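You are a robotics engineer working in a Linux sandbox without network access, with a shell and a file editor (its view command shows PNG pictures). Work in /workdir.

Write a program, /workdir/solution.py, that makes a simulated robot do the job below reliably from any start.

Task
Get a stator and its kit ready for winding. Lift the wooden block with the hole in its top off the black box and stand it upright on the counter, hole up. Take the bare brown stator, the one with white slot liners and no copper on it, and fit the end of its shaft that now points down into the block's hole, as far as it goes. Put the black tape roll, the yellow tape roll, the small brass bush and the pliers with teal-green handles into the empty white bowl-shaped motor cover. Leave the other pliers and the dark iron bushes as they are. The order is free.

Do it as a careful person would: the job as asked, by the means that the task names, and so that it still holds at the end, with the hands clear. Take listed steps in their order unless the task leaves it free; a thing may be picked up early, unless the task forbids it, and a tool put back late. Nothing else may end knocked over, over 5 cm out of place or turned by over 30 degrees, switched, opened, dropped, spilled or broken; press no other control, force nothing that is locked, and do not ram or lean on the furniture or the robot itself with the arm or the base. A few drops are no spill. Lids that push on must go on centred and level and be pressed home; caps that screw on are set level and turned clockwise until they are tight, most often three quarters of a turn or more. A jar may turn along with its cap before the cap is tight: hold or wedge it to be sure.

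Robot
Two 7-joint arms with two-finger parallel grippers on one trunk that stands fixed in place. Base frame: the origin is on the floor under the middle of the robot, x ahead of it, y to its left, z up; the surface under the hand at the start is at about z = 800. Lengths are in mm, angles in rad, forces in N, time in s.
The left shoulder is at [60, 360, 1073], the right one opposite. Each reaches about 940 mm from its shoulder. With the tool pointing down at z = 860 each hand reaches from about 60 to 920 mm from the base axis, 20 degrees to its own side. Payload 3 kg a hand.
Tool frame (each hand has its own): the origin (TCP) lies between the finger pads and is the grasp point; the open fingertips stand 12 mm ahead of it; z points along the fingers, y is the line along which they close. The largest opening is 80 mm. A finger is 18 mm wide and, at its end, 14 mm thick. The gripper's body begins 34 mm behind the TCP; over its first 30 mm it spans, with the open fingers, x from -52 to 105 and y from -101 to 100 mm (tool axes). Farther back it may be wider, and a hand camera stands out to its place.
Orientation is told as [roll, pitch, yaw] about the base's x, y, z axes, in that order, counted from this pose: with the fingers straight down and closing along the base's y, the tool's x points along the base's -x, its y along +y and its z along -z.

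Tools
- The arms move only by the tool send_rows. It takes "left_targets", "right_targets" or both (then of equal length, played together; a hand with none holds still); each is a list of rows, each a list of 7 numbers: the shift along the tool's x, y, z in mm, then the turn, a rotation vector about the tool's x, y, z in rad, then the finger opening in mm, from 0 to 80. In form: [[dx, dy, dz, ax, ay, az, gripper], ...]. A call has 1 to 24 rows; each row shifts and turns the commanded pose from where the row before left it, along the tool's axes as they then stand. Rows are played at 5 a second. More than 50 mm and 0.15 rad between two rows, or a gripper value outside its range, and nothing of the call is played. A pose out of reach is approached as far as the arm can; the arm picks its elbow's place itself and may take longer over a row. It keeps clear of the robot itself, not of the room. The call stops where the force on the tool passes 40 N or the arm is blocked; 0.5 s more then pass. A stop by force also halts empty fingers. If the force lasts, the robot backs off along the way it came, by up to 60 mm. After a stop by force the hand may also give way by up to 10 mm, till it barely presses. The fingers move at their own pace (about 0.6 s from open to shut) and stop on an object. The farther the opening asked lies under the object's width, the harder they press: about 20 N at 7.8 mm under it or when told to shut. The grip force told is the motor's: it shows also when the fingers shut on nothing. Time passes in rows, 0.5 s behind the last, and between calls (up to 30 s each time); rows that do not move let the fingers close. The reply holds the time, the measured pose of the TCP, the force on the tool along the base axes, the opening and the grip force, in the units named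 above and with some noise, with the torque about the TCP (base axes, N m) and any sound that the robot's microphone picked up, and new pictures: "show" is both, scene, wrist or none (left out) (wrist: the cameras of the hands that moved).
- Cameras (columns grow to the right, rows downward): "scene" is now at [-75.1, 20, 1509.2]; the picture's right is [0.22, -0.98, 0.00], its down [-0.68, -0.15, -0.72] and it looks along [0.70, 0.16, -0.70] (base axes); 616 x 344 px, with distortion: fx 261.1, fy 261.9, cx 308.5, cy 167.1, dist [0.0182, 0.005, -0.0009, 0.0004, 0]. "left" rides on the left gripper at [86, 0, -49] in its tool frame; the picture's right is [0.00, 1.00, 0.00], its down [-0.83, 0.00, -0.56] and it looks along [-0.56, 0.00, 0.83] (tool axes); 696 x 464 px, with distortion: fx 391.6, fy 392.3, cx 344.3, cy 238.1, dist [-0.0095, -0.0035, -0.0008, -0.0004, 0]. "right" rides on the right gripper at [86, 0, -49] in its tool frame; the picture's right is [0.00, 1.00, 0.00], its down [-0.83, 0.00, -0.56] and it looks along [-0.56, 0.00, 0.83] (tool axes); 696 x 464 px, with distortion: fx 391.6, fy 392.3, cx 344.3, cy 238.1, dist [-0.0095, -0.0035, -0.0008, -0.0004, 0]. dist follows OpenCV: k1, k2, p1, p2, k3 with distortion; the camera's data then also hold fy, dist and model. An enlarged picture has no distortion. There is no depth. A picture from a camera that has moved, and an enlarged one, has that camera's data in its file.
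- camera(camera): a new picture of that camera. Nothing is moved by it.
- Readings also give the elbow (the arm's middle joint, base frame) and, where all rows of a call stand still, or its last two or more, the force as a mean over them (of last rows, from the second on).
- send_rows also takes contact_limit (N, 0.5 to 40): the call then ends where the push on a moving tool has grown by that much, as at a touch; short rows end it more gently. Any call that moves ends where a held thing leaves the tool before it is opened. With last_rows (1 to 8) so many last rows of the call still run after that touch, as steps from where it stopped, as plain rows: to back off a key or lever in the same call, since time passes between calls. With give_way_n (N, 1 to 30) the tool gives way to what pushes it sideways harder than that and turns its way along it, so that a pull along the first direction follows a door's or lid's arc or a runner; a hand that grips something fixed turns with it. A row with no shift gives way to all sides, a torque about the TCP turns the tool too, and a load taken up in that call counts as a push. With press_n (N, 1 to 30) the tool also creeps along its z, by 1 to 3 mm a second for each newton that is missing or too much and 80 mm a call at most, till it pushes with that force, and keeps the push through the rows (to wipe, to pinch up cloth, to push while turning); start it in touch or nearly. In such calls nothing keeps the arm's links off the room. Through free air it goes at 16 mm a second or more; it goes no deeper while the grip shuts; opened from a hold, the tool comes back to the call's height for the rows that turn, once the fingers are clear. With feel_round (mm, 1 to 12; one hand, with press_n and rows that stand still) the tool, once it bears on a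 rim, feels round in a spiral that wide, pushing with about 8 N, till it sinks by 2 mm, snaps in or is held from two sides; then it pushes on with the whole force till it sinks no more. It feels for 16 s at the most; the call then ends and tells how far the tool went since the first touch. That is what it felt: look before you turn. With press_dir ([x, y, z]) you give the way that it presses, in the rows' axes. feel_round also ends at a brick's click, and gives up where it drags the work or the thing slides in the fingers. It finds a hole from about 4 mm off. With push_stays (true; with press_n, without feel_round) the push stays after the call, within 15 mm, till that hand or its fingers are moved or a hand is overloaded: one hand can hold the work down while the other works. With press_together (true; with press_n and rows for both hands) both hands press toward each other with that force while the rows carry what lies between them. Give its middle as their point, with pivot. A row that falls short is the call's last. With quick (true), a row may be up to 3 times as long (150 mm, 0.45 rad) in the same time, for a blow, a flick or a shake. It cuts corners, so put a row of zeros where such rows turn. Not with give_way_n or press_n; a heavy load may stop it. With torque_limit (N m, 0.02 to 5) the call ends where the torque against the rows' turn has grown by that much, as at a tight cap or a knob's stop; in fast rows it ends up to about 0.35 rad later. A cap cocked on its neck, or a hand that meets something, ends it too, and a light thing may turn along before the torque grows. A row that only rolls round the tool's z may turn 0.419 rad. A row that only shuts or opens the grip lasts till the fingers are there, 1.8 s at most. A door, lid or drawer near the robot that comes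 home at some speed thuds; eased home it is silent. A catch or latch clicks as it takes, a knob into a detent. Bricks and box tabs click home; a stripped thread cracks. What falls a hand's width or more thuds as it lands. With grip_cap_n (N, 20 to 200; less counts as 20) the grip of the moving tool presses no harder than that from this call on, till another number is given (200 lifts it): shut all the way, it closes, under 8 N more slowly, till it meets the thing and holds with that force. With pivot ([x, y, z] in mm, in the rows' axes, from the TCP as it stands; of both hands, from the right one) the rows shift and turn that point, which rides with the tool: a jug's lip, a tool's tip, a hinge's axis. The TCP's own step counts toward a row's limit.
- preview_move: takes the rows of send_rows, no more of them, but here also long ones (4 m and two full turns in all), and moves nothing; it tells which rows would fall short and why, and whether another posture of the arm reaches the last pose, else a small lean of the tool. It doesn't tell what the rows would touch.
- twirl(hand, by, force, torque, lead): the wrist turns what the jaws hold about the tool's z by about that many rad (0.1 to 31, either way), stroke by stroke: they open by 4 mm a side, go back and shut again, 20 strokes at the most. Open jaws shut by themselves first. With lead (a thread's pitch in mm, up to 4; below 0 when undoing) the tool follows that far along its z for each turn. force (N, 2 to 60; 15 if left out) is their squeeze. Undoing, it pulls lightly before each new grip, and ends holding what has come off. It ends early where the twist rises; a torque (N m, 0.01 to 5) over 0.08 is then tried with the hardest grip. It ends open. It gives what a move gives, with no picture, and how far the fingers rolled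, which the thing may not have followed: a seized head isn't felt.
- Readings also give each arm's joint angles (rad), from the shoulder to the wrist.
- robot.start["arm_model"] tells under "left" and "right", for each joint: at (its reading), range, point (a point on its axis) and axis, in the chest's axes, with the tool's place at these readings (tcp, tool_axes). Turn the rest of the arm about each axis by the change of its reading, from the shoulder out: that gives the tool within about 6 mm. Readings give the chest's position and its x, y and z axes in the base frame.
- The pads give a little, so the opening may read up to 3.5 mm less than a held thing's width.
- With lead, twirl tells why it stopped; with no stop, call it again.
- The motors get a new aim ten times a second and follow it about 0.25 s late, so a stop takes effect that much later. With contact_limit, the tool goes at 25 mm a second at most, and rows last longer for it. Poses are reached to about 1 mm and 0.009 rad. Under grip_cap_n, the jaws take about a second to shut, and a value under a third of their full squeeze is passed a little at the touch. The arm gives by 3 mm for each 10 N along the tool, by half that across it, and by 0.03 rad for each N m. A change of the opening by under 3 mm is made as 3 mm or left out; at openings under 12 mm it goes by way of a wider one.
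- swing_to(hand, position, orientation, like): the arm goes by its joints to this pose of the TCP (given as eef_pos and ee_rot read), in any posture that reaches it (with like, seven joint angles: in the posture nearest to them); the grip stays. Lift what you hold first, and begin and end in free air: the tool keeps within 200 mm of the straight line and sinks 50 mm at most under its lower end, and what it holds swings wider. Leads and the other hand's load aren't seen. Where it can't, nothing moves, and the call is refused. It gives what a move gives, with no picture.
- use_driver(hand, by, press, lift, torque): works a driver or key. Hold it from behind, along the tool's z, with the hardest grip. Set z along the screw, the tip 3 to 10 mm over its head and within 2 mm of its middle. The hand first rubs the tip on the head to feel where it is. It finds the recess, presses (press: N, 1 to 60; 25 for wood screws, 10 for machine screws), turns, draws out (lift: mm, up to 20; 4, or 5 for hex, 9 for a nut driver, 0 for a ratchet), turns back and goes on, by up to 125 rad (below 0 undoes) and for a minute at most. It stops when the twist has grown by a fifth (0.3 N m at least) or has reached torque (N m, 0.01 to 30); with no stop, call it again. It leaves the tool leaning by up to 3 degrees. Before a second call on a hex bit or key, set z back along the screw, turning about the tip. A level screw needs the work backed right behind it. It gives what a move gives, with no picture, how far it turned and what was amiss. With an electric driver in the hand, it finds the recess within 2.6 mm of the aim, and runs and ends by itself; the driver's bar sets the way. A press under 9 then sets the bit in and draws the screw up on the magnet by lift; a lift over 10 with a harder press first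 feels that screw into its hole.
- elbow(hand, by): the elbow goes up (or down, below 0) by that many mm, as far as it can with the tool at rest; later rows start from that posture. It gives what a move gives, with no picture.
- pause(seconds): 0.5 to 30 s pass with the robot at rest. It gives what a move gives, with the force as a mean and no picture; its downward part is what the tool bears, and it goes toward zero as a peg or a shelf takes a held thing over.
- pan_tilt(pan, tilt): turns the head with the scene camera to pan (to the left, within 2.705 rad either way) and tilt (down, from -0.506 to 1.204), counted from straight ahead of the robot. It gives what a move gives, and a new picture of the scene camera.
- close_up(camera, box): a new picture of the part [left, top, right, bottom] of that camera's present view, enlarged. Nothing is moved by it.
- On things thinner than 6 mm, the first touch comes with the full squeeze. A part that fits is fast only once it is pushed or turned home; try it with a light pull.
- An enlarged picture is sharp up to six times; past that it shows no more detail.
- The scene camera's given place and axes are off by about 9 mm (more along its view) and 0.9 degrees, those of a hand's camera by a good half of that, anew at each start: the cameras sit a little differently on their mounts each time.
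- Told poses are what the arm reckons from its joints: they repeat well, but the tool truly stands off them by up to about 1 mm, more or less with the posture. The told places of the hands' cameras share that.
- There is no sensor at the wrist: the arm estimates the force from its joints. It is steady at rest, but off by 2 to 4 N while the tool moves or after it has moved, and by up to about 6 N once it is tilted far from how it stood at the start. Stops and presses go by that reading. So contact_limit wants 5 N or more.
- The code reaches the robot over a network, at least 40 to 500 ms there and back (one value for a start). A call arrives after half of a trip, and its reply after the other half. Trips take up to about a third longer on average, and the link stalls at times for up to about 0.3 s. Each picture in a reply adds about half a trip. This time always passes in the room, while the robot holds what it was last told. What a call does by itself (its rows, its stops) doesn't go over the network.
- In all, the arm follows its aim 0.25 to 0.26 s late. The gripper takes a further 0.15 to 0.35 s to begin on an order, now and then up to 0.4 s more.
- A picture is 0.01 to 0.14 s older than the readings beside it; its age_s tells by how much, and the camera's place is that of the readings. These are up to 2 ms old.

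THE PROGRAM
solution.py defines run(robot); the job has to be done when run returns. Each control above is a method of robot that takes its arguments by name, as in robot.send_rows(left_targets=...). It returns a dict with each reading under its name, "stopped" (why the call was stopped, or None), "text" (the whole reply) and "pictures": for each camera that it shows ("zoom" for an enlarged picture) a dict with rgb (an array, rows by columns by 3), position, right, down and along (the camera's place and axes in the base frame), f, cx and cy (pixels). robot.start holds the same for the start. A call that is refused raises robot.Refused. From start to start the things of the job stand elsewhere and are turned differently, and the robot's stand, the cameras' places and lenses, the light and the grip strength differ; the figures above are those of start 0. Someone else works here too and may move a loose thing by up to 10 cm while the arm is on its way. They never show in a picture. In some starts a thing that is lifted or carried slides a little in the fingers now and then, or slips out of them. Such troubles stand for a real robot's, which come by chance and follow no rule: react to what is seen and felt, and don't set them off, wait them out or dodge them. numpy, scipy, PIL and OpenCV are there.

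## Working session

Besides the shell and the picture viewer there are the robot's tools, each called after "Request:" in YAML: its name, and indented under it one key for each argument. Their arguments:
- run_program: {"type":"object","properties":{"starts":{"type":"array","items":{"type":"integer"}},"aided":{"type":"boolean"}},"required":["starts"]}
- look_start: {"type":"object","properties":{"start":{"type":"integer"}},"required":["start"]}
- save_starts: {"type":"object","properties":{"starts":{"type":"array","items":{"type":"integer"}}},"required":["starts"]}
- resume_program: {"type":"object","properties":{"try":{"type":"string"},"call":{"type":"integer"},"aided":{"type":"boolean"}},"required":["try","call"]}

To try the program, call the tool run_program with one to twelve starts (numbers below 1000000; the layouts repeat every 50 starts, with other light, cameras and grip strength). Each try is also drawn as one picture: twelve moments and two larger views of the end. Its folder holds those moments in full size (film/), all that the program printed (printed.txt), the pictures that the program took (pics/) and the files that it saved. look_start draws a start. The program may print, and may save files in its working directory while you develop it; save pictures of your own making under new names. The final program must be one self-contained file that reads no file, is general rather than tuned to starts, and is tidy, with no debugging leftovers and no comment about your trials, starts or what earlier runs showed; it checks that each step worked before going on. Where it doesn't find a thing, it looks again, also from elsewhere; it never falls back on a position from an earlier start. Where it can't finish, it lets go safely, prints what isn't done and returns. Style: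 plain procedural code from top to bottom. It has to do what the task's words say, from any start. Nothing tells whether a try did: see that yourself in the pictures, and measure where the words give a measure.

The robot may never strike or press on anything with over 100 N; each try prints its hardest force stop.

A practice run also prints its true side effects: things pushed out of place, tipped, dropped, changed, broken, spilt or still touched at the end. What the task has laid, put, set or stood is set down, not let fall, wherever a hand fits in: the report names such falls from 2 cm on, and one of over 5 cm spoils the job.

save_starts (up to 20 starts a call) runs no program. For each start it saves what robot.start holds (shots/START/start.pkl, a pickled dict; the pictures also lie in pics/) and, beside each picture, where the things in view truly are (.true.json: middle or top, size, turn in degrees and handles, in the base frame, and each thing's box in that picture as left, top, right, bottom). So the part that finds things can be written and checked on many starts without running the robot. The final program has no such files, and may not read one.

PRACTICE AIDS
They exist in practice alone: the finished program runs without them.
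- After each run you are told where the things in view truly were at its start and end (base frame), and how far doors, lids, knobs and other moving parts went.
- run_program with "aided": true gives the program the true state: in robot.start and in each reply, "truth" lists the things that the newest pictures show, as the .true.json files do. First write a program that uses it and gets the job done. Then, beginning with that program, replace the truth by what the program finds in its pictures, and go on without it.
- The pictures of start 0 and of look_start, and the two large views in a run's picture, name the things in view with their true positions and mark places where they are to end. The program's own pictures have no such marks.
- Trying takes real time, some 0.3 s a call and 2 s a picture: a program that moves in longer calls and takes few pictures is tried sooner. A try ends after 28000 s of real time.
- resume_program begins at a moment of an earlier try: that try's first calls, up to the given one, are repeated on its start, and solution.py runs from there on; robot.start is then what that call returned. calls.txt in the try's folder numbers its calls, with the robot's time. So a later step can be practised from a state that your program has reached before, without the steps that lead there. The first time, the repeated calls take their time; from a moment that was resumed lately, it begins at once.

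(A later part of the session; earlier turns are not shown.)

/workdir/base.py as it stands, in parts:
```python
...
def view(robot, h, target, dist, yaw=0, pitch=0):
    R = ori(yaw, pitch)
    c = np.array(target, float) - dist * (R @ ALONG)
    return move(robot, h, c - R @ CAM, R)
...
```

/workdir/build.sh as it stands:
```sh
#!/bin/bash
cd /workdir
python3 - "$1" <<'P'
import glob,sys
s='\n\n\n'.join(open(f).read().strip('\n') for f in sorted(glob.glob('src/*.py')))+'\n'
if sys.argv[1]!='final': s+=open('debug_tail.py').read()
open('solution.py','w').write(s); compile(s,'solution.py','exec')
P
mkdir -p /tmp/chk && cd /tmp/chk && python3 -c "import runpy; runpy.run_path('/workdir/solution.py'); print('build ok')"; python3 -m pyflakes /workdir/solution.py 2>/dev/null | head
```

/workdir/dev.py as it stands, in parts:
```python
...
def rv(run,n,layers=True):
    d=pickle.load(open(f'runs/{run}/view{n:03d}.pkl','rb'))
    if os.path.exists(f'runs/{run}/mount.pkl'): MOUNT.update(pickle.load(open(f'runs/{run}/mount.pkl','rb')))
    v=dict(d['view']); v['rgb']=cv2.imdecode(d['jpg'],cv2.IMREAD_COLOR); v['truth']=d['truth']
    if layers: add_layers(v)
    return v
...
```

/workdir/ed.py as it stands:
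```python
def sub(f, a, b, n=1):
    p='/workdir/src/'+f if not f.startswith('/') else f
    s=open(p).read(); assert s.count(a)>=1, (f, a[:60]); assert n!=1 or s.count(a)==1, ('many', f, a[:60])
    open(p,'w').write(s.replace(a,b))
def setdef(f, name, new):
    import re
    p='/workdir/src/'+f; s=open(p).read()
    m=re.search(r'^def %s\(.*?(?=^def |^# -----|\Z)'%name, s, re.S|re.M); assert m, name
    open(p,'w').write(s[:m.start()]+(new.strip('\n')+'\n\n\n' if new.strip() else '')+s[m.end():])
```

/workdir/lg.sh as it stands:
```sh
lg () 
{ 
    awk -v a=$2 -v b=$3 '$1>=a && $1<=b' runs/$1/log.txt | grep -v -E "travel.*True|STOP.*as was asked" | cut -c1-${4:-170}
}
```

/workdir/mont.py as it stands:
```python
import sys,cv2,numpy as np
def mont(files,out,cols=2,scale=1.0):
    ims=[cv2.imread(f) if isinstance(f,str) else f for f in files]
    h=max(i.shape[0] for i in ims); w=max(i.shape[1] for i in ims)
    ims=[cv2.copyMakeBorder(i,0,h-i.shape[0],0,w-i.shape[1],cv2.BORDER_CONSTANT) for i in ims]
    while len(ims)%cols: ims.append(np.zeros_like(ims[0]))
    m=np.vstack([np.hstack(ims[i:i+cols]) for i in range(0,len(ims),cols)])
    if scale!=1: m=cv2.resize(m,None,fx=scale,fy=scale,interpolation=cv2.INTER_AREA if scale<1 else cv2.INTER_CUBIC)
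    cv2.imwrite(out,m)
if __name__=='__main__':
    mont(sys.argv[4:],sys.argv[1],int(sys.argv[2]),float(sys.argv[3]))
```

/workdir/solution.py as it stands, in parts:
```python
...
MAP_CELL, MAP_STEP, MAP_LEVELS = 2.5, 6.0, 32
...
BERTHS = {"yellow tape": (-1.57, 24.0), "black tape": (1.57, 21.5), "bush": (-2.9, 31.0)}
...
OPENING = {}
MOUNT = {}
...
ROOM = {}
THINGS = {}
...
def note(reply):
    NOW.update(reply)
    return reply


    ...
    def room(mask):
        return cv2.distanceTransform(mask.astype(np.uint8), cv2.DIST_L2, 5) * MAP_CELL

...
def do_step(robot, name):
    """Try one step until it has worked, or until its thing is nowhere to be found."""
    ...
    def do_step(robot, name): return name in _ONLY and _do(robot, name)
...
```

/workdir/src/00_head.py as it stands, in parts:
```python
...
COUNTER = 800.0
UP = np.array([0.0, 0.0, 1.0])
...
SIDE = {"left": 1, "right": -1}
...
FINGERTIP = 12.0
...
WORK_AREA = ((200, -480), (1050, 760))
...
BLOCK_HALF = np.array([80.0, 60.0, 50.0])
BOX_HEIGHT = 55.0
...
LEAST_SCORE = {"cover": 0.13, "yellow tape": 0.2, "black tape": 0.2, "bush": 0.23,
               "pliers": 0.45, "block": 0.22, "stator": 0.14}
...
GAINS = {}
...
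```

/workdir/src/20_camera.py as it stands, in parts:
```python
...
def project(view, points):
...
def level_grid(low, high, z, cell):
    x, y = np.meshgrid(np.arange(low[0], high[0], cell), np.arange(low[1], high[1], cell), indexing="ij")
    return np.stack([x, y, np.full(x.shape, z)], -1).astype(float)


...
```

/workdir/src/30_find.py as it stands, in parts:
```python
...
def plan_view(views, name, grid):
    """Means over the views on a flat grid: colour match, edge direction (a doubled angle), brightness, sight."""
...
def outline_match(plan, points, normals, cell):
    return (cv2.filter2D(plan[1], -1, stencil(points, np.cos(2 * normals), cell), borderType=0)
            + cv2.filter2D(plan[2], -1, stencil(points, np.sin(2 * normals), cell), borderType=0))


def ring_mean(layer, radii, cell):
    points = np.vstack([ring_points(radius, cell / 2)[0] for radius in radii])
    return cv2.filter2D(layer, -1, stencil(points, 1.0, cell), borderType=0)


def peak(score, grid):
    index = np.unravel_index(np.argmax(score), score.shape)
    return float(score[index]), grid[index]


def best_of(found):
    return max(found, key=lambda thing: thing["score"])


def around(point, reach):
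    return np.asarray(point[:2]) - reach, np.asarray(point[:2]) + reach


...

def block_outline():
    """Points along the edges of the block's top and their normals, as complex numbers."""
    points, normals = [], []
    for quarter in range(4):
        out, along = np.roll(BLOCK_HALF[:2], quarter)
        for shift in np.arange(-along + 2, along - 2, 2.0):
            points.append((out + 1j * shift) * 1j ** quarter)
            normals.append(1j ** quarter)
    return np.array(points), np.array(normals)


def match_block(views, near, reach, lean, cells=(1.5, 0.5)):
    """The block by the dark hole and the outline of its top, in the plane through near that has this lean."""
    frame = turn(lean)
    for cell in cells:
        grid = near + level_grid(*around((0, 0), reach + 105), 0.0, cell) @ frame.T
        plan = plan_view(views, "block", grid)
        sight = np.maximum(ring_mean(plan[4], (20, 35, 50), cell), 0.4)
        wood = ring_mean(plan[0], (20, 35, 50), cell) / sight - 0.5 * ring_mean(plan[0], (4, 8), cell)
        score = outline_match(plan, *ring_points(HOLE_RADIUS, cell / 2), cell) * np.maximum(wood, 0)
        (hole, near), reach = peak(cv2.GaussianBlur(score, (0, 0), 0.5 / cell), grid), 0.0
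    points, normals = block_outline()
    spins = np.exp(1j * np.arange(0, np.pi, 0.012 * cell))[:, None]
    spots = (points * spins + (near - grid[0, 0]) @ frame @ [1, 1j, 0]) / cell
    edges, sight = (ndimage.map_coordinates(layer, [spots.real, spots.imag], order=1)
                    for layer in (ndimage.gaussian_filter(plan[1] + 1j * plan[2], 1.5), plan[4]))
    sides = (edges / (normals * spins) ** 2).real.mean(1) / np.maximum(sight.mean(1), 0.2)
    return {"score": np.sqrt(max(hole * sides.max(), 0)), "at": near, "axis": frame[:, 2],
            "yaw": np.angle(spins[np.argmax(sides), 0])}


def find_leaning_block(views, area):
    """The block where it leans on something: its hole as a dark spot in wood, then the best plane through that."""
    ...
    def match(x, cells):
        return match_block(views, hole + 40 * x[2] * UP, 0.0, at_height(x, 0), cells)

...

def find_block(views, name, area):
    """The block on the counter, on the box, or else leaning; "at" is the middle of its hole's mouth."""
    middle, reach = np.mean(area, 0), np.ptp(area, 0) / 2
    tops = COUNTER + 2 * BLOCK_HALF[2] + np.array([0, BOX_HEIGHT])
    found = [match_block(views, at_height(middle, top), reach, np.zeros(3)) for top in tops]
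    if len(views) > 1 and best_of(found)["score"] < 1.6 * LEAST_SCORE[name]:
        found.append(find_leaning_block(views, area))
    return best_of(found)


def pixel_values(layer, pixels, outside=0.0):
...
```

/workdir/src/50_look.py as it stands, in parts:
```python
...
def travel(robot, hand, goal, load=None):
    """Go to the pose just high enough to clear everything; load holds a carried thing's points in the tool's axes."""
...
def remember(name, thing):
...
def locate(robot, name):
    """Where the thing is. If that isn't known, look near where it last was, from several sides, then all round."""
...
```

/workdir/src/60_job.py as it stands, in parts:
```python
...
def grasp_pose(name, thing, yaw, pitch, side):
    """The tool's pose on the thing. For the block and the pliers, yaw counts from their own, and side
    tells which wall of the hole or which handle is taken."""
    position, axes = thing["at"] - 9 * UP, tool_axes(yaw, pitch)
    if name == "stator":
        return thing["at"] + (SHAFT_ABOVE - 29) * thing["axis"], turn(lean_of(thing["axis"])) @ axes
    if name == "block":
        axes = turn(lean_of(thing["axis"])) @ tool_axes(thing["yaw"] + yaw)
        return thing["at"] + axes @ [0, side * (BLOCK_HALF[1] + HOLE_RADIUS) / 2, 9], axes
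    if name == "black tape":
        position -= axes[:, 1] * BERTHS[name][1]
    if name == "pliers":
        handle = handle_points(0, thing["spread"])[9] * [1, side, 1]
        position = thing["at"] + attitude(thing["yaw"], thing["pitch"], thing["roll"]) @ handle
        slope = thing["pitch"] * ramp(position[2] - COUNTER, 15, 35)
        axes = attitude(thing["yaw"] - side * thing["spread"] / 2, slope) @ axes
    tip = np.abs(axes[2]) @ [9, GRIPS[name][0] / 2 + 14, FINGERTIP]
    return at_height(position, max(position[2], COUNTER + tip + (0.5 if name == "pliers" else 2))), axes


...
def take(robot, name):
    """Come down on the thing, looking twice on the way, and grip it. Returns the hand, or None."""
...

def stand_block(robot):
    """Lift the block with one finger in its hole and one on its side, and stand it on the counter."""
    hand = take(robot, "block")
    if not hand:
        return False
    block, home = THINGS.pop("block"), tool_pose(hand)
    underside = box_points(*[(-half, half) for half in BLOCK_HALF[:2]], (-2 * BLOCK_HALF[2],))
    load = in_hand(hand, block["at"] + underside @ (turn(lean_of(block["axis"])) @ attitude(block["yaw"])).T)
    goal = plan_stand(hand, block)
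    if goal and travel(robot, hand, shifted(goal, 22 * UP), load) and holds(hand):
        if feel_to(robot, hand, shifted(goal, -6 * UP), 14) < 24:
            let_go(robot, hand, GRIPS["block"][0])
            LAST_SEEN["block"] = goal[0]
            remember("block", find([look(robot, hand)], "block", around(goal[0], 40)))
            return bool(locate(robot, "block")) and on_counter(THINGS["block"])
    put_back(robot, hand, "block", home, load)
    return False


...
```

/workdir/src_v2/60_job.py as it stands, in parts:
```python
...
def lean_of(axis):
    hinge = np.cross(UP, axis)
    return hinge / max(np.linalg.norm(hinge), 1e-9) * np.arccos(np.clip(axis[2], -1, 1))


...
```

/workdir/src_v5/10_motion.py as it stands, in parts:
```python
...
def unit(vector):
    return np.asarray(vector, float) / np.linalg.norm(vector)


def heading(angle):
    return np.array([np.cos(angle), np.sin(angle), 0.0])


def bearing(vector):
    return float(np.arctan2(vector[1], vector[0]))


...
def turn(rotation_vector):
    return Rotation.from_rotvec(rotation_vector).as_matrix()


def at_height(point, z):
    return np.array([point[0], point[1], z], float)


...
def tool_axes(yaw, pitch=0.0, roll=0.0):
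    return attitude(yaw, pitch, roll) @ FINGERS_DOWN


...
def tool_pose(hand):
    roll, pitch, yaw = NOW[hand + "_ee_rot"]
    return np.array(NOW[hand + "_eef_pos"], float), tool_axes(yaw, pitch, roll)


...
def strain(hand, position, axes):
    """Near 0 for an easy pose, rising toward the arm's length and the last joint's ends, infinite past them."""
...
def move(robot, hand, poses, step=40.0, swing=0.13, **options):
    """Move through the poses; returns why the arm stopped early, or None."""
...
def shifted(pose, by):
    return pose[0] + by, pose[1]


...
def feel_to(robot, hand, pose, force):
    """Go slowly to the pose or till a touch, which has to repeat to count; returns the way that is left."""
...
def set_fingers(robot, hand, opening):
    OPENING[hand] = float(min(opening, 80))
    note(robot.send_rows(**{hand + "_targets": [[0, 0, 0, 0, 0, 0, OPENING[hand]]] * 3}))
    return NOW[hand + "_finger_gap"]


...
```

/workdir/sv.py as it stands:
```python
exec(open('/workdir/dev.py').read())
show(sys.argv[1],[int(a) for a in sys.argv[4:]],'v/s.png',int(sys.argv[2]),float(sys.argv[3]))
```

```bash
cd /workdir && rm -rf src_v5 && cp -r src src_v5; source lg.sh; grep -A32 "plan_grasp \[block" runs/024_start119/log.txt | grep -v -E "STOP.*as was asked" | cut -c1-175 | head -24; echo; grep -A18 "plan_grasp \[block" runs/024_start112/log.txt | cut -c1-175 | sed -n 8,18p; echo; grep -B2 -A2 "force on the tool" runs/024_start114/log.txt runs/024_start112/log.txt -h | cut -c1-200
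```

```text
192 plan_grasp [block] -> [0.00,right,0.00,0.00,1] 
195 travel [right,[[623.0,-230.0,1076.0],rpy[0.00,0.00,1.57]]] -> True [623.7,-228.7,1076.1] F[-0.20,0.40,0.20] gap 79.7
195 find_again [view26,block] -> {score=0.54 at=[659.5,-229.5,955.0] axis=[0.00,0.00,1.00] yaw=1.57} TRUE [660.0, -230.0, 905.0] -90.0 0
201 feel_to [right,[[623.3,-229.8,1001.0],rpy[0.00,0.00,1.57]],12] -> 2.10 [623.6,-231.7,1000.2] F[-0.50,0.50,0.30] gap 57.7
201 find_again [view27,block] -> {score=0.50 at=[659.8,-229.8,955.0] axis=[0.00,0.00,1.00] yaw=1.57} TRUE [660.0, -230.0, 905.0] -90.0 0
203 feel_to [right,[[623.5,-229.8,974.0],rpy[0.00,0.00,1.57]],12] -> 0.60 [623.7,-230.2,974.4] F[-0.30,0.50,0.50] gap 57.7
206 feel_to [right,[[623.5,-229.8,946.0],rpy[0.00,0.00,1.57]],7] -> 0.82 [623.9,-229.2,946.4] F[-1.50,0.20,0.90] gap 57.7
208 set_fingers [right,0] -> 48.0 [623.8,-229.4,946.5] F[-1.90,0.30,1.20] gap 48.0
208 take [block] -> right 
208 plan_stand [right,{score=0.59 at=[659.5,-229.8,955.0] axis=[0.00,0.00,1.00] yaw=1.57}] -> [[464.3,-227.2,891.5],rpy[0.00,0.00,1.57]] 
211   SLID wooden stator stand [0.72,-36.3,41.4] [1.54,-25.1,65.0] -90.0 9 [587.0,-230.0,903.0]
211   STOP right stopped in row 9 (right hand): the force on the tool passed its limit at 40 N (the reading [560.9,-229.0,967.6] [-1.6, -0.7, 4.8]
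211 travel [right,[[464.3,-227.2,913.5],rpy[0.00,0.00,1.57]]] -> False [560.9,-229.0,967.6] F[-1.60,-0.70,4.8] gap 49.9
212   SLID wooden stator stand [1.54,-25.1,65.0] [1.05,39.1,72.6] -89.0 10 [583.0,-230.0,902.0]
212 travel [right,[[623.8,-229.4,976.5],rpy[0.00,0.00,1.57]]] -> True [623.1,-228.9,974.0] F[-2.80,0.30,1.70] gap 0.0
214   FREE wooden stator stand [570.0,-230.0,894.0] -89.0 27
214 set_fingers [right,58] -> 58.9 [622.4,-229.1,973.6] F[-5.1,-0.60,2.90] gap 58.9
216   MOVED wooden stator stand [570.0,-230.0,894.0] [478.0,-241.0,860.0] -78.0 90 
216 stand_block [] -> False 
218 travel [right,[[582.8,-332.5,1175.3],rpy[0.00,0.19,1.20]]] -> True [583.4,-332.6,1175.4] F[-0.30,0.80,-0.80] gap 80.0
221 travel [right,[[575.1,-228.9,1164.8],rpy[0.00,0.34,0.00]]] -> True [574.8,-228.9,1164.3] F[-1.00,-1.20,2.90] gap 80.0
225 travel [right,[[582.8,-125.3,1175.3],rpy[0.00,0.19,-1.20]]] -> True [583.0,-125.7,1175.6] F[0.60,-1.00,1.50] gap 80.0
225 find [[view28,view30],block] -> None TRUE [478.0, -241.0, 860.0] -78.0 90
233 travel [right,[[541.3,5.4,1179.1],rpy[0.00,0.15,-1.20]]] -> True [540.7,5.2,1179.4] F[0.40,-0.10,1.20] gap 80.0

265 set_fingers [right,0] -> 48.0 [576.4,-180.8,945.8] F[-1.40,2.30,1.00] gap 48.0
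265 take [block] -> right 
265 plan_stand [right,{score=0.51 at=[612.5,-180.5,955.0] axis=[0.00,0.00,1.00] yaw=1.57}] -> [[418.9,-180.3,890.8],rpy[-0.00,0.00,1.57]] 
268   SLID wooden stator stand [-1.05,-34.5,40.9] [1.77,-9.4,88.5] -91.0 34 [495.0,-182.0,875.0]
269 set_fingers [right,0] -> 0.00 [485.1,-180.6,963.6] F[-0.40,0.60,-0.40] gap 0.0
269   STOP right stopped in row 9 (right hand): the held thing left the tool; the commanded pose is now the [485.1,-180.6,963.6] [-0.4, 0.6, -0.4]
269 travel [right,[[418.9,-180.3,912.8],rpy[-0.00,0.00,1.57]]] -> False [485.1,-180.6,963.6] F[-0.40,0.60,-0.40] gap 0.0
271   FREE wooden stator stand [494.0,-182.0,875.0] -90.0 34
271 set_fingers [right,58] -> 58.3 [485.1,-180.6,963.6] F[-0.40,0.60,-0.40] gap 58.3
273 stand_block [] -> False 
275 travel [right,[[444.8,-284.2,1175.3],rpy[0.00,0.19,1.20]]] -> True [444.7,-283.9,1174.9] F[2.10,0.20,-0.20] gap 80.0

104 travel [left,[[648.6,106.9,923.0],rpy[0.00,0.00,-1.05]]] -> True [648.4,106.4,922.2] F[1.40,1.40,0.20] gap 37.6
104 find [[view16],cover] -> {score=0.28 at=[638.5,122.0,863.0]} TRUE [640.0, 120.0, 807.0] -90.0 None
110   STOP left stopped in row 16 (left hand): the force on the tool changed by as much as was asked; the  [650.3,101.1,831.4] [0.4, 0.8, 0.9]
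111   STOP left stopped in row 2 (left hand): the force on the tool changed by as much as was asked; the c [650.3,101.2,830.6] [0.4, 0.6, 1.1]
111 feel_to [left,[[650.7,101.5,825.3],rpy[0.01,0.00,-1.05]],6] -> 5.3 [650.3,101.2,830.6] F[0.40,0.60,1.10] gap 36.6
113   FREE yellow tape roll [654.0,97.0,823.0] -37.0 27
--
144 travel [left,[[642.4,125.3,923.0],rpy[0.00,0.00,0.87]]] -> True [641.4,125.0,922.8] F[-1.00,-0.40,0.60] gap 13.9
144 find [[view20],cover] -> {score=0.26 at=[639.5,119.0,863.0]} TRUE [640.0, 120.0, 807.0] -90.0 None
149   STOP left stopped in row 10 (left hand): the force on the tool changed by as much as was asked; the  [639.9,120.4,851.9] [-0.7, 0.3, 2.3]
150   STOP left stopped in row 3 (left hand): the force on the tool changed by as much as was asked; the c [640.0,120.4,851.9] [-0.9, 0.4, 2.6]
150 feel_to [left,[[639.8,120.0,826.5],rpy[0.01,0.00,0.87]],6] -> 25.4 [640.0,120.4,851.9] F[-0.90,0.40,2.60] gap 13.9
152   FREE insulating tape roll [623.0,136.0,827.0] -6.0 0
--
244 find [[view39],bush] -> {score=0.54 at=[470.5,162.5,814.0]} TRUE [469.0, 161.0, 807.0] 10.0 0
244 find_again [view39,bush] -> {score=0.54 at=[470.5,162.5,814.0]} TRUE [469.0, 161.0, 807.0] 10.0 0
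250   STOP left stopped in row 21 (left hand): the force on the tool changed by as much as was asked; the  [471.3,164.0,877.2] [0.2, 0.8, 2.9]
251   MOVED bare stator [392.0,140.0,866.0] [385.0,136.0,866.0] -79.0 31 
251 feel_to [left,[[470.5,162.2,871.1],rpy[-0.00,-0.30,-2.88]],12] -> 1.46 [470.0,161.0,871.7] F[0.50,1.30,2.00] gap 45.9
--
269 travel [left,[[633.9,112.6,923.0],rpy[0.00,0.00,0.87]]] -> True [634.6,113.5,922.1] F[-0.10,1.30,-0.10] gap 24.8
269 find [[view41],cover] -> {score=0.25 at=[638.5,118.0,863.0]} TRUE [640.0, 120.0, 807.0] -90.0 None
274   STOP left stopped in row 11 (left hand): the force on the tool changed by as much as was asked; the  [620.4,96.4,855.9] [0.0, 0.2, 1.3]
276   STOP left stopped in row 3 (left hand): the force on the tool changed by as much as was asked; the c [620.3,95.8,854.6] [-0.7, 0.8, 2.6]
276 feel_to [left,[[619.9,96.5,829.1],rpy[0.00,0.00,0.87]],6] -> 25.5 [620.3,95.8,854.6] F[-0.70,0.80,2.60] gap 24.8
278   FREE brass shaft bush [625.0,83.0,820.0] 158.0 103
--
306 plan_stand [right,{score=0.52 at=[611.5,-179.0,955.0] axis=[0.00,0.00,1.00] yaw=1.58}] -> [[415.7,-175.7,890.5],rpy[0.00,0.00,1.58]] 
310 travel [right,[[415.7,-175.7,912.5],rpy[0.00,0.00,1.58]]] -> True [415.5,-175.8,912.4] F[-3.10,1.50,-12.5] gap 47.9
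313   STOP right stopped in row 8 (right hand): the force on the tool changed by as much as was asked; the  [415.6,-176.6,890.6] [-2.6, 1.1, -12.0]
314   STOP right stopped in row 2 (right hand): the force on the tool changed by as much as was asked; the  [415.3,-176.1,890.3] [-2.4, 1.9, -12.1]
314 feel_to [right,[[415.7,-175.7,884.5],rpy[0.00,0.00,1.58]],14] -> 5.8 [415.3,-176.1,890.3] F[-2.40,1.90,-12.1] gap 47.9
316   FREE wooden stator stand [452.0,-176.0,850.0] -90.0 0
--
369 find [[view52],block] -> {score=0.38 at=[453.2,-174.2,900.0] axis=[0.00,0.00,1.00] yaw=1.57} TRUE [452.0, -176.0, 850.0] -90.0 0
369 upright_stator [[view52],[424.8,-32.8,1005.0]] -> {score=0.39 at=[425.3,-32.1,1003.7] axis=[-0.01,-0.01,1.00]} TRUE [424.0, -32.0, 1015.0] -154.0 1
378   STOP right stopped in row 20 (right hand): the force on the tool changed by as much as was asked; the [452.4,-175.4,975.9] [-1.5, -0.3, -11.7]
380   STOP right stopped in row 3 (right hand): the force on the tool changed by as much as was asked; the  [452.5,-174.8,975.8] [-1.8, -0.3, -9.7]
380 feel_to [right,[[452.6,-174.5,955.7],rpy[-0.00,0.01,0.47]],14] -> 20.1 [452.5,-174.8,975.8] F[-1.80,-0.30,-9.7] gap 14.9
380 upright_stator [[view53],[453.2,-174.2,932.5]] -> {score=0.40 at=[453.0,-175.2,920.6] axis=[-0.01,0.00,1.00]} TRUE [453.0, -175.0, 932.0] -154.0 0
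--
397 find_again [view56,pliers] -> {score=0.75 at=[401.4,428.2,814.7] yaw=-0.08 pitch=0.01 roll=0.31 spread=0.01} TRUE [450.0, 415.0, 808.0] -5.0 18
400 feel_to [left,[[400.8,408.3,840.5],rpy[0.00,0.00,-0.08]],12] -> 0.75 [400.1,408.5,840.3] F[-0.60,0.60,1.10] gap 21.4
403   STOP left stopped in row 8 (left hand): the force on the tool passed its limit at 40 N (the readings [400.5,407.8,812.4] [-0.4, -0.1, 1.5]
404 feel_to [left,[[400.8,408.3,812.5],rpy[0.00,0.00,-0.08]],7] -> 0.49 [400.5,407.9,812.5] F[-0.40,-0.10,1.50] gap 21.4
406 set_fingers [left,0] -> 10.2 [400.4,407.8,812.4] F[-0.50,0.10,1.70] gap 10.2
--
414 find [[view57],cover] -> {score=0.29 at=[640.0,119.5,863.0]} TRUE [640.0, 120.0, 807.0] -90.0 None
421   SLID teal nose pliers [-49.1,8.3,3.27] [-48.5,7.8,-2.85] 40.0 36 [638.0,101.0,854.0]
421   STOP left stopped in row 16 (left hand): the force on the tool changed by as much as was asked; the  [612.3,68.6,880.7] [0.1, 0.7, -0.1]
422   STOP left stopped in row 2 (left hand): the force on the tool changed by as much as was asked; the c [612.4,68.8,879.9] [1.1, 0.7, 0.2]
422 feel_to [left,[[611.8,68.7,875.3],rpy[-0.15,0.62,0.71]],6] -> 4.7 [612.4,68.8,879.9] F[1.10,0.70,0.20] gap 10.2
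424   FREE teal nose pliers [637.0,102.0,850.0] 38.0 22
--
93 travel [left,[[629.0,110.4,923.0],rpy[0.00,0.00,-2.44]]] -> True [629.4,110.0,923.2] F[0.40,0.60,1.80] gap 37.6
93 find [[view16],cover] -> {score=0.23 at=[642.0,123.5,863.0]} TRUE [640.0, 120.0, 807.0] -90.0 None
98   STOP left stopped in row 15 (left hand): the force on the tool changed by as much as was asked; the  [623.5,109.1,831.5] [-0.2, -0.1, -0.1]
99   STOP left stopped in row 2 (left hand): the force on the tool changed by as much as was asked; the c [623.5,109.1,831.4] [0.0, -0.1, 1.4]
99 feel_to [left,[[623.7,108.7,824.5],rpy[0.00,0.01,-2.44]],6] -> 6.9 [623.5,109.1,831.4] F[0.00,-0.10,1.40] gap 37.6
101   FREE yellow tape roll [616.0,104.0,823.0] -125.0 25
--
130 travel [left,[[646.3,117.9,923.0],rpy[0.00,0.00,-0.70]]] -> True [646.0,118.0,923.6] F[-0.80,1.30,-1.30] gap 14.2
130 find [[view20],cover] -> {score=0.28 at=[639.0,122.5,863.0]} TRUE [640.0, 120.0, 807.0] -90.0 None
135   STOP left stopped in row 11 (left hand): the force on the tool changed by as much as was asked; the  [640.6,122.0,851.5] [-1.0, 0.2, 0.5]
136   STOP left stopped in row 3 (left hand): the force on the tool changed by as much as was asked; the c [640.6,122.3,850.8] [0.0, 0.2, -0.7]
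136 feel_to [left,[[639.9,121.7,826.3],rpy[0.00,-0.00,-0.70]],6] -> 24.5 [640.6,122.3,850.8] F[0.00,0.20,-0.70] gap 14.2
138   FREE insulating tape roll [652.0,137.0,825.0] -90.0 18
--
232 travel [left,[[632.1,127.9,923.0],rpy[0.00,0.00,-0.70]]] -> True [631.7,129.0,923.2] F[-0.70,0.50,-0.80] gap 23.8
232 find [[view34],cover] -> {score=0.35 at=[638.5,122.5,863.0]} TRUE [640.0, 120.0, 807.0] -90.0 None
236   STOP left stopped in row 11 (left hand): the force on the tool changed by as much as was asked; the  [613.1,143.0,852.1] [-2.1, 1.0, 1.3]
237   STOP left stopped in row 3 (left hand): the force on the tool changed by as much as was asked; the c [612.9,143.1,851.9] [-1.2, 0.2, 1.1]
237 feel_to [left,[[613.1,143.7,829.0],rpy[0.00,-0.00,-0.70]],6] -> 22.9 [612.9,143.1,851.9] F[-1.20,0.20,1.10] gap 23.4
238   FREE brass shaft bush [610.0,139.0,823.0] 145.0 53
--
348 find [[view46],block] -> {score=0.39 at=[454.7,-175.4,900.0] axis=[0.00,0.00,1.00] yaw=1.54} TRUE [453.0, -176.0, 850.0] -92.0 0
348 upright_stator [[view46],[430.2,-31.4,1003.7]] -> {score=0.37 at=[432.5,-30.4,1003.6] axis=[-0.03,-0.01,1.00]} TRUE [431.0, -31.0, 1015.0] -163.0 1
357   STOP right stopped in row 21 (right hand): the force on the tool changed by as much as was asked; the [452.7,-175.6,975.5] [-0.6, -0.2, -12.8]
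358   STOP right stopped in row 2 (right hand): the force on the tool changed by as much as was asked; the  [452.9,-175.7,975.6] [-0.5, 2.0, -11.4]
358 feel_to [right,[[453.2,-175.7,955.3],rpy[0.00,0.03,0.43]],14] -> 20.3 [452.9,-175.7,975.6] F[-0.50,2.00,-11.4] gap 14.8
358 upright_stator [[view47],[454.7,-175.4,932.5]] -> {score=0.37 at=[454.8,-175.0,920.1] axis=[-0.01,0.00,1.00]} TRUE [454.0, -175.0, 932.0] -163.0 0
--
387 find [[view51],cover] -> {score=0.38 at=[638.5,124.0,863.0]} TRUE [640.0, 120.0, 807.0] -90.0 None
393   SLID teal nose pliers [-49.1,9.0,4.7] [-49.5,7.6,-0.73] -61.0 32 [620.0,132.0,857.0]
393   STOP left stopped in row 14 (left hand): the force on the tool changed by as much as was asked; the  [591.5,165.0,881.7] [0.9, -0.9, 1.3]
394   STOP left stopped in row 4 (left hand): the force on the tool changed by as much as was asked; the c [591.8,165.1,878.8] [-0.1, -0.9, 1.3]
395   STOP left stopped in row 3 (left hand): the force on the tool changed by as much as was asked; the c [591.6,164.9,878.3] [0.3, -0.5, 0.6]
395 feel_to [left,[[591.2,165.8,866.7],rpy[-0.16,0.52,-1.03]],6] -> 11.6 [591.6,164.9,878.3] F[0.30,-0.50,0.60] gap 10.2
397   FREE teal nose pliers [622.0,130.0,854.0] -62.0 19
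```

```bash
cd /workdir && grep -h -B3 -A1 "passed its limit" runs/024_start112/log.txt | cut -c1-170; grep -h "passed" runs/024_start114/calls.txt | cut -c1-400 | head -2; grep -h -E "wooden stator stand" runs/021_start57/log.txt | tail -1 | cut -c1-150;  grep -h "block\] -> None" runs/021_start57/log.txt runs/024_start119/log.txt| cut -c1-150; python3 sv.py 024_start119 3 0.5 28 29 30; cat drop_tail.py
```

```text
385   FREE wooden stator stand [426.0,-199.0,860.0] -91.0 90
395 find [[view53,view55],block] -> None TRUE [426.0, -199.0, 860.0] -91.0 90
443 find [[view56,view67],block] -> None TRUE [426.0, -199.0, 860.0] -91.0 90
443 take [block] -> None 
225 find [[view28,view30],block] -> None TRUE [478.0, -241.0, 860.0] -78.0 90
272 find [[view31,view42],block] -> None TRUE [478.0, -241.0, 860.0] -78.0 90
272 take [block] -> None 

# DROP TEST (practice only): let go once in mid-carry, to exercise the recovery
_DROP = set(DROPLIST); _CUR = [None]; _ARM = [False]
_do2 = do_step
def do_step(robot, name):
    _CUR[0] = name; return _do2(robot, name)
_tr = travel; _mv = move
def travel(robot, hand, goal, load=None):
    _ARM[0] = hand if load is not None and _CUR[0] in _DROP else False
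    r = _tr(robot, hand, goal, load); _ARM[0] = False
    return r
def move(robot, hand, poses, step=40.0, swing=0.13, **options):
    if _ARM[0] != hand: return _mv(robot, hand, poses, step, swing, **options)
    _ARM[0] = False; _DROP.discard(_CUR[0])
    rows = rows_through(hand, poses, step, swing)[:24]
    rng = np.random.default_rng(int(abs(NOW['time_s']) * 1000))
    k = int(rng.integers(min(7, len(rows) - 4), len(rows) - 2))
    rows = rows[:k + 3]
    for r in rows[k - 1:]: r[6] = NOW[hand + '_finger_gap'] + 10
    note(robot.send_rows(**{hand + '_targets': rows})); note(robot.pause(seconds=1.0))
    _log('DROP', _CUR[0], k, _truth(_CUR[0]))
    _mv(robot, hand, [shifted(tool_pose(hand), 30 * UP)]) if False else None
    set_fingers(robot, hand, 0)
    return 'left the tool'
```

View /workdir/v/s.png

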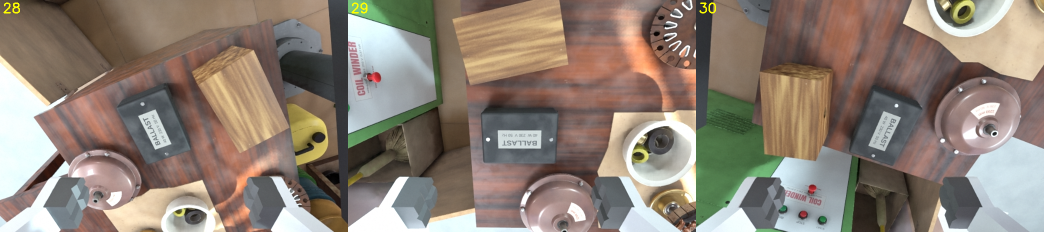

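```bash
cd /workdir && python3 - <<'P'
from ed import *
setdef('30_find.py','block_outline','''def oblong(halves):
    """Points along the edges of a rectangle and their normals, as complex numbers."""
    points, normals = [], []
    for quarter in range(4):
        out, along = np.roll(halves, quarter)
        for shift in np.arange(-along + 2, along - 2, 2.0):
            points.append((out + 1j * shift) * 1j ** quarter)
            normals.append(1j ** quarter)
    return np.array(points), np.array(normals)
''')
sub('30_find.py','points, normals = block_outline()','points, normals = oblong(BLOCK_HALF[:2])')
setdef('30_find.py','find_block','''def find_toppled_block(views, area):
    """The block on its side, by the outline of the side that is up. Its hole is in the face not seen to be plain."""
    cell, matches = 2.0, []
    grid = level_grid(np.subtract(area[0], 90), np.add(area[1], 90), COUNTER + 2 * BLOCK_HALF[1], cell)
    plan = plan_view(views, "block", grid)
    wood = ring_mean(plan[0], (10, 25, 40), cell) / np.maximum(ring_mean(plan[4], (25, 60), cell), 0.6) ** 2
    points, normals = oblong(BLOCK_HALF[::2])
    for yaw in np.arange(0, np.pi, 0.025):
        spots = points * np.exp(1j * yaw)
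        edges = outline_match(plan, np.c_[spots.real, spots.imag], np.angle(normals) + yaw, cell)
        matches.append((*peak(edges * wood, grid), yaw))
    score, top, yaw = max(matches, key=lambda match: match[0])

    def hole_seen(block):
        patch = block["at"] + level_grid(*around((0, 0), 30), 0.0, 1.0) @ turn(lean_of(block["axis"])).T
        facing = [view for view in views if unit(view["eye"] - block["at"]) @ block["axis"] > 0.2]
        _, _, _, light, sight = plan_view(facing, "block", patch)
        dark = ring_mean(light, (16, 20), 1.0) - ring_mean(light, (3, 6, 9), 1.0)
        return (dark[30, 30] - 0.2) * sight.min()

    return max(({"score": score, "at": top - BLOCK_HALF[1] * UP + BLOCK_HALF[2] * axis, "axis": axis, "yaw": yaw}
                for axis in (heading(yaw + np.pi / 2), heading(yaw - np.pi / 2))), key=hole_seen)


def find_block(views, name, area):
    """The block on the counter, on the box, leaning or on its side; "at" is the middle of its hole's mouth."""
    middle, reach = np.mean(area, 0), np.ptp(area, 0) / 2
    tops = COUNTER + 2 * BLOCK_HALF[2] + np.array([0, BOX_HEIGHT])
    found = [match_block(views, at_height(middle, top), reach, np.zeros(3)) for top in tops]
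    for finder, enough in ((find_leaning_block, 1.6), (find_toppled_block, 1.2)):
        if len(views) > 1 and best_of(found)["score"] < enough * LEAST_SCORE[name]:
            found.append(finder(views, area))
    return best_of(found)
''')
sub('60_job.py','''def stand_block(robot):
    """Lift the block with one finger in its hole and one on its side, and stand it on the counter."""
    hand = take(robot, "block")
''','''def tip_block_up(robot, block):
    """Push a block that lies on its side over its far edge, with the shut fingers just above its hole."""
    out = block["axis"]
    edge = at_height(block["at"] - 2 * BLOCK_HALF[2] * out, COUNTER)
    lever = block["at"] + (BLOCK_HALF[1] - 16) * UP - edge
    arc = [edge + turn(angle * np.cross(out, UP)) @ lever + 7 * out + FINGERTIP * UP for angle in np.linspace(0, 1, 13)]
    start = arc[0] + 16 * out
    ways = itertools.product(SIDE, (tool_axes(bearing(out)), tool_axes(bearing(-out))))
    hand, axes = min(ways, key=lambda way: sum(strain(way[0], place, way[1]) for place in (start, arc[-1])))
    set_fingers(robot, hand, 0)
    if travel(robot, hand, (start + 45 * UP, axes)) and feel_to(robot, hand, (start, axes), 8) < 5:
        move(robot, hand, [(place, axes) for place in arc], step=7, contact_limit=25)
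    move(robot, hand, [shifted(tool_pose(hand), 12 * out + rise * UP) for rise in (10, 80)])
    remember("block", None)


def stand_block(robot):
    """Lift the block with one finger in its hole and one on its side, and stand it on the counter."""
    block = locate(robot, "block")
    if block and block["axis"][2] < 0.1:
        tip_block_up(robot, block)
        return False
    hand = block and take(robot, "block")
''')
sub('60_job.py','(0.5 if name == "pliers" else 2)','(1.2 if name == "pliers" else 2)')
P
./build.sh; awk 'length>120 {print FILENAME": "FNR": "length}' src/*.py
cat > t24.py <<'P'
exec(open('dev.py').read())
src=open('src/30_find.py').read().replace("        return (dark[30, 30] - 0.2) * sight.min()","        print('  side',block['axis'],len(facing),round(float(dark[30,30]),2),round(float(sight.min()),2),end=''); return (dark[30, 30] - 0.2) * sight.min()"); exec(src)
for run,a,b,area in (('024_start119',28,30,around((622,-229),220)),('024_start119',31,42,WORK_AREA),('021_start57',53,55,around((500,-210),220)),('021_start57',56,67,WORK_AREA),('024_start119',1,13,WORK_AREA)):
    GAINS.clear(); rv(run,1); rv(run,8); V=[rv(run,n) for n in range(a,b+1)]; t=time.time(); r=find_toppled_block(V,area); print('\n',run,a,r,round(time.time()-t,1))
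P
python3 t24.py; grep -n -E "STOP" runs/024_start112/log.txt | grep -v "as was asked" | cut -c1-190
```

```text
build ok
  side [-0.98 -0.2   0.  ] 0 0.0 0.0  side [0.98 0.2  0.  ] 0 0.0 0.0
 024_start119 28 {'score': 0.6412472128868103, 'at': array([ 429.04, -251.14,  860.  ]), 'axis': array([-0.98, -0.2 ,  0.  ]), 'yaw': np.float64(1.7750000000000001)} 1.9
  side [-0.98 -0.2   0.  ] 0 0.0 0.0  side [0.98 0.2  0.  ] 6 0.72 0.71
 024_start119 31 {'score': 0.4824732840061188, 'at': array([ 524.96, -229.86,  860.  ]), 'axis': array([0.98, 0.2 , 0.  ]), 'yaw': np.float64(1.7750000000000001)} 7.9
  side [-1. -0.  0.] 0 0.0 0.0  side [1. 0. 0.] 0 0.0 0.0
 021_start57 53 {'score': 0.713218629360199, 'at': array([ 376.  , -200.21,  860.  ]), 'axis': array([-1., -0.,  0.]), 'yaw': np.float64(1.5750000000000002)} 1.8
  side [-1. -0.  0.] 0 0.0 0.0  side [1. 0. 0.] 3 0.66 1.0
 021_start57 56 {'score': 0.6307948231697083, 'at': array([ 476.  , -199.79,  860.  ]), 'axis': array([1., 0., 0.]), 'yaw': np.float64(1.5750000000000002)} 8.0
  side [-0.02 -1.    0.  ] 9 -0.0 0.0  side [0.02 1.   0.  ] 0 0.0 0.0
 024_start119 1 {'score': 0.2559690773487091, 'at': array([985.17, 372.01, 860.  ]), 'axis': array([-0.02, -1.  ,  0.  ]), 'yaw': np.float64(3.125)} 7.7
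92:166   STOP left stopped in row 15 (left hand): the held thing left the tool; the commanded pose is now the [557.1,168.8,907.9] [-0.3, 0.6, 1.0]
151:269   STOP right stopped in row 9 (right hand): the held thing left the tool; the commanded pose is now the [485.1,-180.6,963.6] [-0.4, 0.6, -0.4]
```

```bash
cd /workdir && cat > t25.py <<'P'
exec(open('dev.py').read())
ims=[]
for run,ns,c in (('024_start119',range(31,43),[478,-241,860.]),('021_start57',range(56,68),[426,-199,860.])):
    c=np.array(c)
    for n in ns:
        v=rv(run,n,False); p=project(v,c)
        for t in v['truth']:
            if 'stand hole' in t['name']: print(run,n,t)
        if 50<p[0]<646 and 40<p[1]<420 and unit(v['eye']-c)[0]>0.3: ims.append(cv2.getRectSubPix(np.ascontiguousarray(v['rgb'][...,::-1]),(220,220),tuple(map(float,p))))
cv2.imwrite('v/s.png',np.hstack(ims[:4]))
P
python3 t25.py | cut -c1-250 | head -3; grep -i -E "force stop|40 N" runs/024_start112/*.txt | cut -c1-250 | head -3
```

```text
024_start119 31 {'name': 'stator stand hole', 'top': [459.0, -245.0, 860.0], 'size': [24.0, 24.0], 'yaw': -78.0}
024_start119 32 {'name': 'stator stand hole', 'top': [459.0, -245.0, 860.0], 'size': [24.0, 24.0], 'yaw': -78.0}
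024_start119 33 {'name': 'stator stand hole', 'top': [459.0, -245.0, 860.0], 'size': [24.0, 24.0], 'yaw': -78.0}
```

View /workdir/v/s.png

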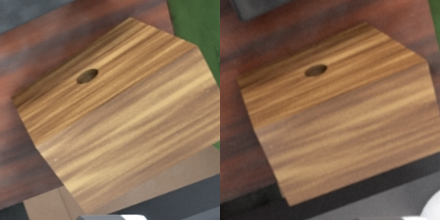

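```bash
cd /workdir && python3 - <<'P'
from ed import *
setdef('30_find.py','find_toppled_block','''def find_toppled_block(views, area):
    """The block on its side, by the outline of the side that is up. Its top has fallen away from the box."""
    cell, matches = 2.0, []
    grid = level_grid(np.subtract(area[0], 90), np.add(area[1], 90), COUNTER + 2 * BLOCK_HALF[1], cell)
    plan = plan_view(views, "block", grid)
    wood = ring_mean(plan[0], (10, 25, 40), cell) / np.maximum(ring_mean(plan[4], (25, 60), cell), 0.6) ** 2
    points, normals = oblong(BLOCK_HALF[::2])
    for yaw in np.arange(0, np.pi, 0.025):
        spots = points * np.exp(1j * yaw)
        edges = outline_match(plan, np.c_[spots.real, spots.imag], np.angle(normals) + yaw, cell)
        matches.append((*peak(0.6 * edges * wood, grid), yaw))
    score, top, yaw = max(matches, key=lambda match: match[0])
    axis = max((heading(yaw + side * np.pi / 2) for side in (-1, 1)), key=(top - THINGS["box"]["at"]).dot)
    return {"score": score, "at": top - BLOCK_HALF[1] * UP + BLOCK_HALF[2] * axis, "axis": axis, "yaw": yaw}
''')
sub('30_find.py','''    for finder, enough in ((find_leaning_block, 1.6), (find_toppled_block, 1.2)):
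        if len(views) > 1 and best_of(found)["score"] < enough * LEAST_SCORE[name]:
            found.append(finder(views, area))
''','''    if len(views) > 1 and best_of(found)["score"] < 1.6 * LEAST_SCORE[name]:
        found.append(find_leaning_block(views, area))
        if "box" in THINGS and best_of(found)["score"] < 1.2 * LEAST_SCORE[name]:
            found.append(find_toppled_block(views, area))
''')
P
./build.sh; awk 'length>120 {print FILENAME": "FNR": "length}' src/*.py; grep -c "def hole_seen" solution.py; grep -n -E "^ *[0-9]+" runs/024_start119/calls.txt | awk '$0 ~ /19[0-9]\.|18[6-9]\./' | cut -c1-120 | head -5
```

```text
build ok
0
84:84 187.2 s send_rows
85:85 188.5 s send_rows
86:86 189.8 s send_rows
87:87 191.5 s send_rows
88:88 191.8 s camera
```

Request:
run_program:
  starts: [119]
  aided: true

```text
start 119: the program ran to its end; ended at 326 s after 151 calls; force stops 0; side effects: none; picture: runs/025_start119/film.png
truly, at the start (base frame, mm): wooden stator stand middle [660.0, -230.0, 905.0], turned -90.0 degrees; bare stator middle [442.0, 90.0, 866.0], turned -82.0 degrees; stator stand hole top [660.0, -230.0, 924.0], turned -90.0 degrees; insulating tape roll middle [557.0, 331.0, 809.0], turned -90.0 degrees; spare cover top [690.0, 70.0, 807.0], turned -90.0 degrees; yellow tape roll middle [540.0, 210.0, 809.0], turned -90.0 degrees; brass shaft bush middle [605.0, -47.0, 807.0], turned -153.0 degrees; teal nose pliers middle [500.0, 365.0, 808.0], turned -5.0 degrees; gold fan motor shaft middle [685.0, 302.0, 879.0], turned to 0.0 degrees (shut 0.0, open 360.0); gold fan motor middle [685.0, 302.0, 833.0], turned -70.0 degrees; slate fan motor shaft middle [668.0, 505.0, 920.0], turned to 0.0 degrees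 (shut 0.0, open 360.0); wound stator middle [856.0, 151.0, 879.0], turned -80.0 degrees; threading wire middle [743.0, 179.0, 805.0], turned -90.0 degrees; spare motor cover middle [690.0, 70.0, 833.0], turned -90.0 degrees; wound stator middle [852.0, 342.0, 879.0], turned -80.0 degrees; cardboard sheet middle [772.0, 212.0, 801.0], turned -90.0 degrees
truly, at the end (base frame, mm): wooden stator stand middle [501.0, -226.0, 850.0], turned -90.0 degrees; bare stator middle [501.0, -225.0, 931.0], turned -148.0 degrees; insulating tape roll middle [671.0, 85.0, 827.0], turned -18.0 degrees; spare cover top [690.0, 69.0, 807.0], turned -93.0 degrees; yellow tape roll middle [706.0, 42.0, 823.0], turned -132.0 degrees; brass shaft bush middle [663.0, 36.0, 820.0], turned 145.0 degrees; teal nose pliers middle [686.0, 49.0, 851.0], turned 37.0 degrees; bottle cap middle [497.0, 647.0, 1093.0], turned -30.0 degrees; water bottle middle [497.0, 647.0, 949.0], turned -30.0 degrees; slate fan motor shaft middle [668.0, 505.0, 920.0], turned to 0.0 degrees (shut 0.0, open 360.0); pink combination pliers middle [478.0, 506.0, 807.0], turned -19.0 degrees; red nose pliers middle [505.0, 395.0, 805.0], turned -15.0 degrees; red nose pliers handle middle [496.0, 419.0, 805.0], turned to 2.0 degrees (shut 0.0, open 34.0)
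truly, parts that move: gold fan motor shaft turns from 0 (shut) to 360 (open) degrees: 0 at the start, 0 to 0 on the way, 0 at the end; slate fan motor shaft turns from 0 (shut) to 360 (open) degrees: 0 at the start, 0 to 0 on the way, 0 at the end; brown fan motor shaft turns from 0 (shut) to 360 (open) degrees: 0 at the start, 0 to 0 on the way, 0 at the end; teal nose pliers handle turns from 0 (shut) to 34 (open) degrees: 1 at the start, 0.5 to 2.4 on the way, 2.4 at the end; red nose pliers handle turns from 0 (shut) to 34 (open) degrees: 2 at the start, 2 to 2 on the way, 2 at the end; capacitor drawer slides from 0 (shut) to 300 (open) mm: 0 at the start, 0 to 0 on the way, 0 at the end; bearing drawer slides from 0 (shut) to 300 (open) mm: 0 at the start, 0 to 0 on the way, 0 at the end; tool drawer slides from 0 (shut) to 300 (open) mm: 0 at the start, 0 to 0 on the way, 0 at the end
All done.
```

```bash
cd /workdir && cat > resume.sh <<'P'
#!/bin/bash
cd /workdir; ./build.sh; cat >> solution.py <<E

def run(robot):
    note(robot.start)
    MOUNT.update(_pk.loads($(python3 -c "print(repr(open('runs/$1/mount.pkl','rb').read()))")))
    import zlib
    r, t = _pk.loads(zlib.decompress($(python3 -c "import zlib;print(repr(zlib.compress(open('runs/$1/room.pkl','rb').read())))")))
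    ROOM.update(r, grid=level_grid(*WORK_AREA, COUNTER, MAP_CELL))
    for n in t:
        if n not in BERTHS: remember(n, t[n])
    THINGS.pop('block')
    for h in SIDE: OPENING[h] = 80.0
    print(do_step(robot, 'block') and do_step(robot, 'stator'))
E
python3 -c "compile(open('solution.py').read(),'s','exec'); print('resume ok')"
P
chmod +x resume.sh; ./resume.sh 024_start119; awk '$2>213 && $2<219' runs/024_start119/calls.txt; awk '$2>384 && $2<390' runs/021_start57/calls.txt
```

```text
build ok
resume ok
98 214.3 s send_rows
99 216.0 s send_rows
100 218.0 s send_rows
101 218.2 s camera
186 385.4 s send_rows
187 387.0 s send_rows
188 388.9 s send_rows
189 389.0 s camera
```

Request:
resume_program:
  try: "024_start119"
  call: 99
  aided: true

```text
start 119: the program ran to its end; ended at 414 s after 73 calls; force stops 1, the hardest at 40 N; side effects: meter case was pushed out of place; picture: runs/026_start119/film.png
truly, at the start (base frame, mm): wooden stator stand middle [660.0, -230.0, 905.0], turned -90.0 degrees; bare stator middle [442.0, 90.0, 866.0], turned -82.0 degrees; stator stand hole top [660.0, -230.0, 924.0], turned -90.0 degrees; insulating tape roll middle [557.0, 331.0, 809.0], turned -90.0 degrees; spare cover top [690.0, 70.0, 807.0], turned -90.0 degrees; yellow tape roll middle [540.0, 210.0, 809.0], turned -90.0 degrees; brass shaft bush middle [605.0, -47.0, 807.0], turned -153.0 degrees; teal nose pliers middle [500.0, 365.0, 808.0], turned -5.0 degrees; gold fan motor shaft middle [685.0, 302.0, 879.0], turned to 0.0 degrees (shut 0.0, open 360.0); gold fan motor middle [685.0, 302.0, 833.0], turned -70.0 degrees; slate fan motor shaft middle [668.0, 505.0, 920.0], turned to 0.0 degrees (shut 0.0, open 360.0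); wound stator middle [856.0, 151.0, 879.0], turned -80.0 degrees; threading wire middle [743.0, 179.0, 805.0], turned -90.0 degrees; spare motor cover middle [690.0, 70.0, 833.0], turned -90.0 degrees; wound stator middle [852.0, 342.0, 879.0], turned -80.0 degrees; cardboard sheet middle [772.0, 212.0, 801.0], turned -90.0 degrees
truly, at the end (base frame, mm): wooden stator stand middle [488.0, -217.0, 850.0], turned -80.0 degrees; bare stator middle [489.0, -217.0, 931.0], turned -150.0 degrees; stator stand hole top [488.0, -217.0, 869.0], turned -80.0 degrees; insulating tape roll middle [674.0, 82.0, 826.0], turned -17.0 degrees; spare cover top [692.0, 69.0, 807.0], turned -90.0 degrees; yellow tape roll middle [708.0, 43.0, 823.0], turned -38.0 degrees; brass shaft bush middle [669.0, 43.0, 820.0], turned 150.0 degrees; teal nose pliers middle [500.0, 365.0, 808.0], turned -5.0 degrees; bottle cap middle [497.0, 647.0, 1093.0], turned -30.0 degrees; black ballast box middle [711.0, -222.0, 827.0], turned -80.0 degrees; water bottle middle [497.0, 647.0, 949.0], turned -30.0 degrees; brown fan motor shaft middle [849.0, -135.0, 895.0], turned to 0.0 degrees (shut 0.0, open 360.0); tool drawer middle [541.0, -174.0, 677.0], slid to 0.0 (shut 0.0, open 300.0); slate fan motor shaft middle [668.0, 505.0, 920.0], turned to 0.0 degrees (shut 0.0, open 360.0); teal nose pliers handle middle [483.0, 388.0, 816.0], turned to 1.0 degrees (shut 0.0, open 34.0); spare motor cover middle [692.0, 69.0, 833.0], turned -90.0 degrees
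truly, parts that move: gold fan motor shaft turns from 0 (shut) to 360 (open) degrees: 0 at the start, 0 to 0 on the way, 0 at the end; slate fan motor shaft turns from 0 (shut) to 360 (open) degrees: 0 at the start, 0 to 0 on the way, 0 at the end; brown fan motor shaft turns from 0 (shut) to 360 (open) degrees: 0 at the start, 0 to 0 on the way, 0 at the end; teal nose pliers handle turns from 0 (shut) to 34 (open) degrees: 1 at the start, 1 to 1 on the way, 1 at the end; red nose pliers handle turns from 0 (shut) to 34 (open) degrees: 2 at the start, 2 to 2 on the way, 2 at the end; capacitor drawer slides from 0 (shut) to 300 (open) mm: 0 at the start, 0 to 0 on the way, 0 at the end; bearing drawer slides from 0 (shut) to 300 (open) mm: 0 at the start, 0 to 0 on the way, 0 at the end; tool drawer slides from 0 (shut) to 300 (open) mm: 0 at the start, 0 to 0 on the way, 0 at the end
True
```

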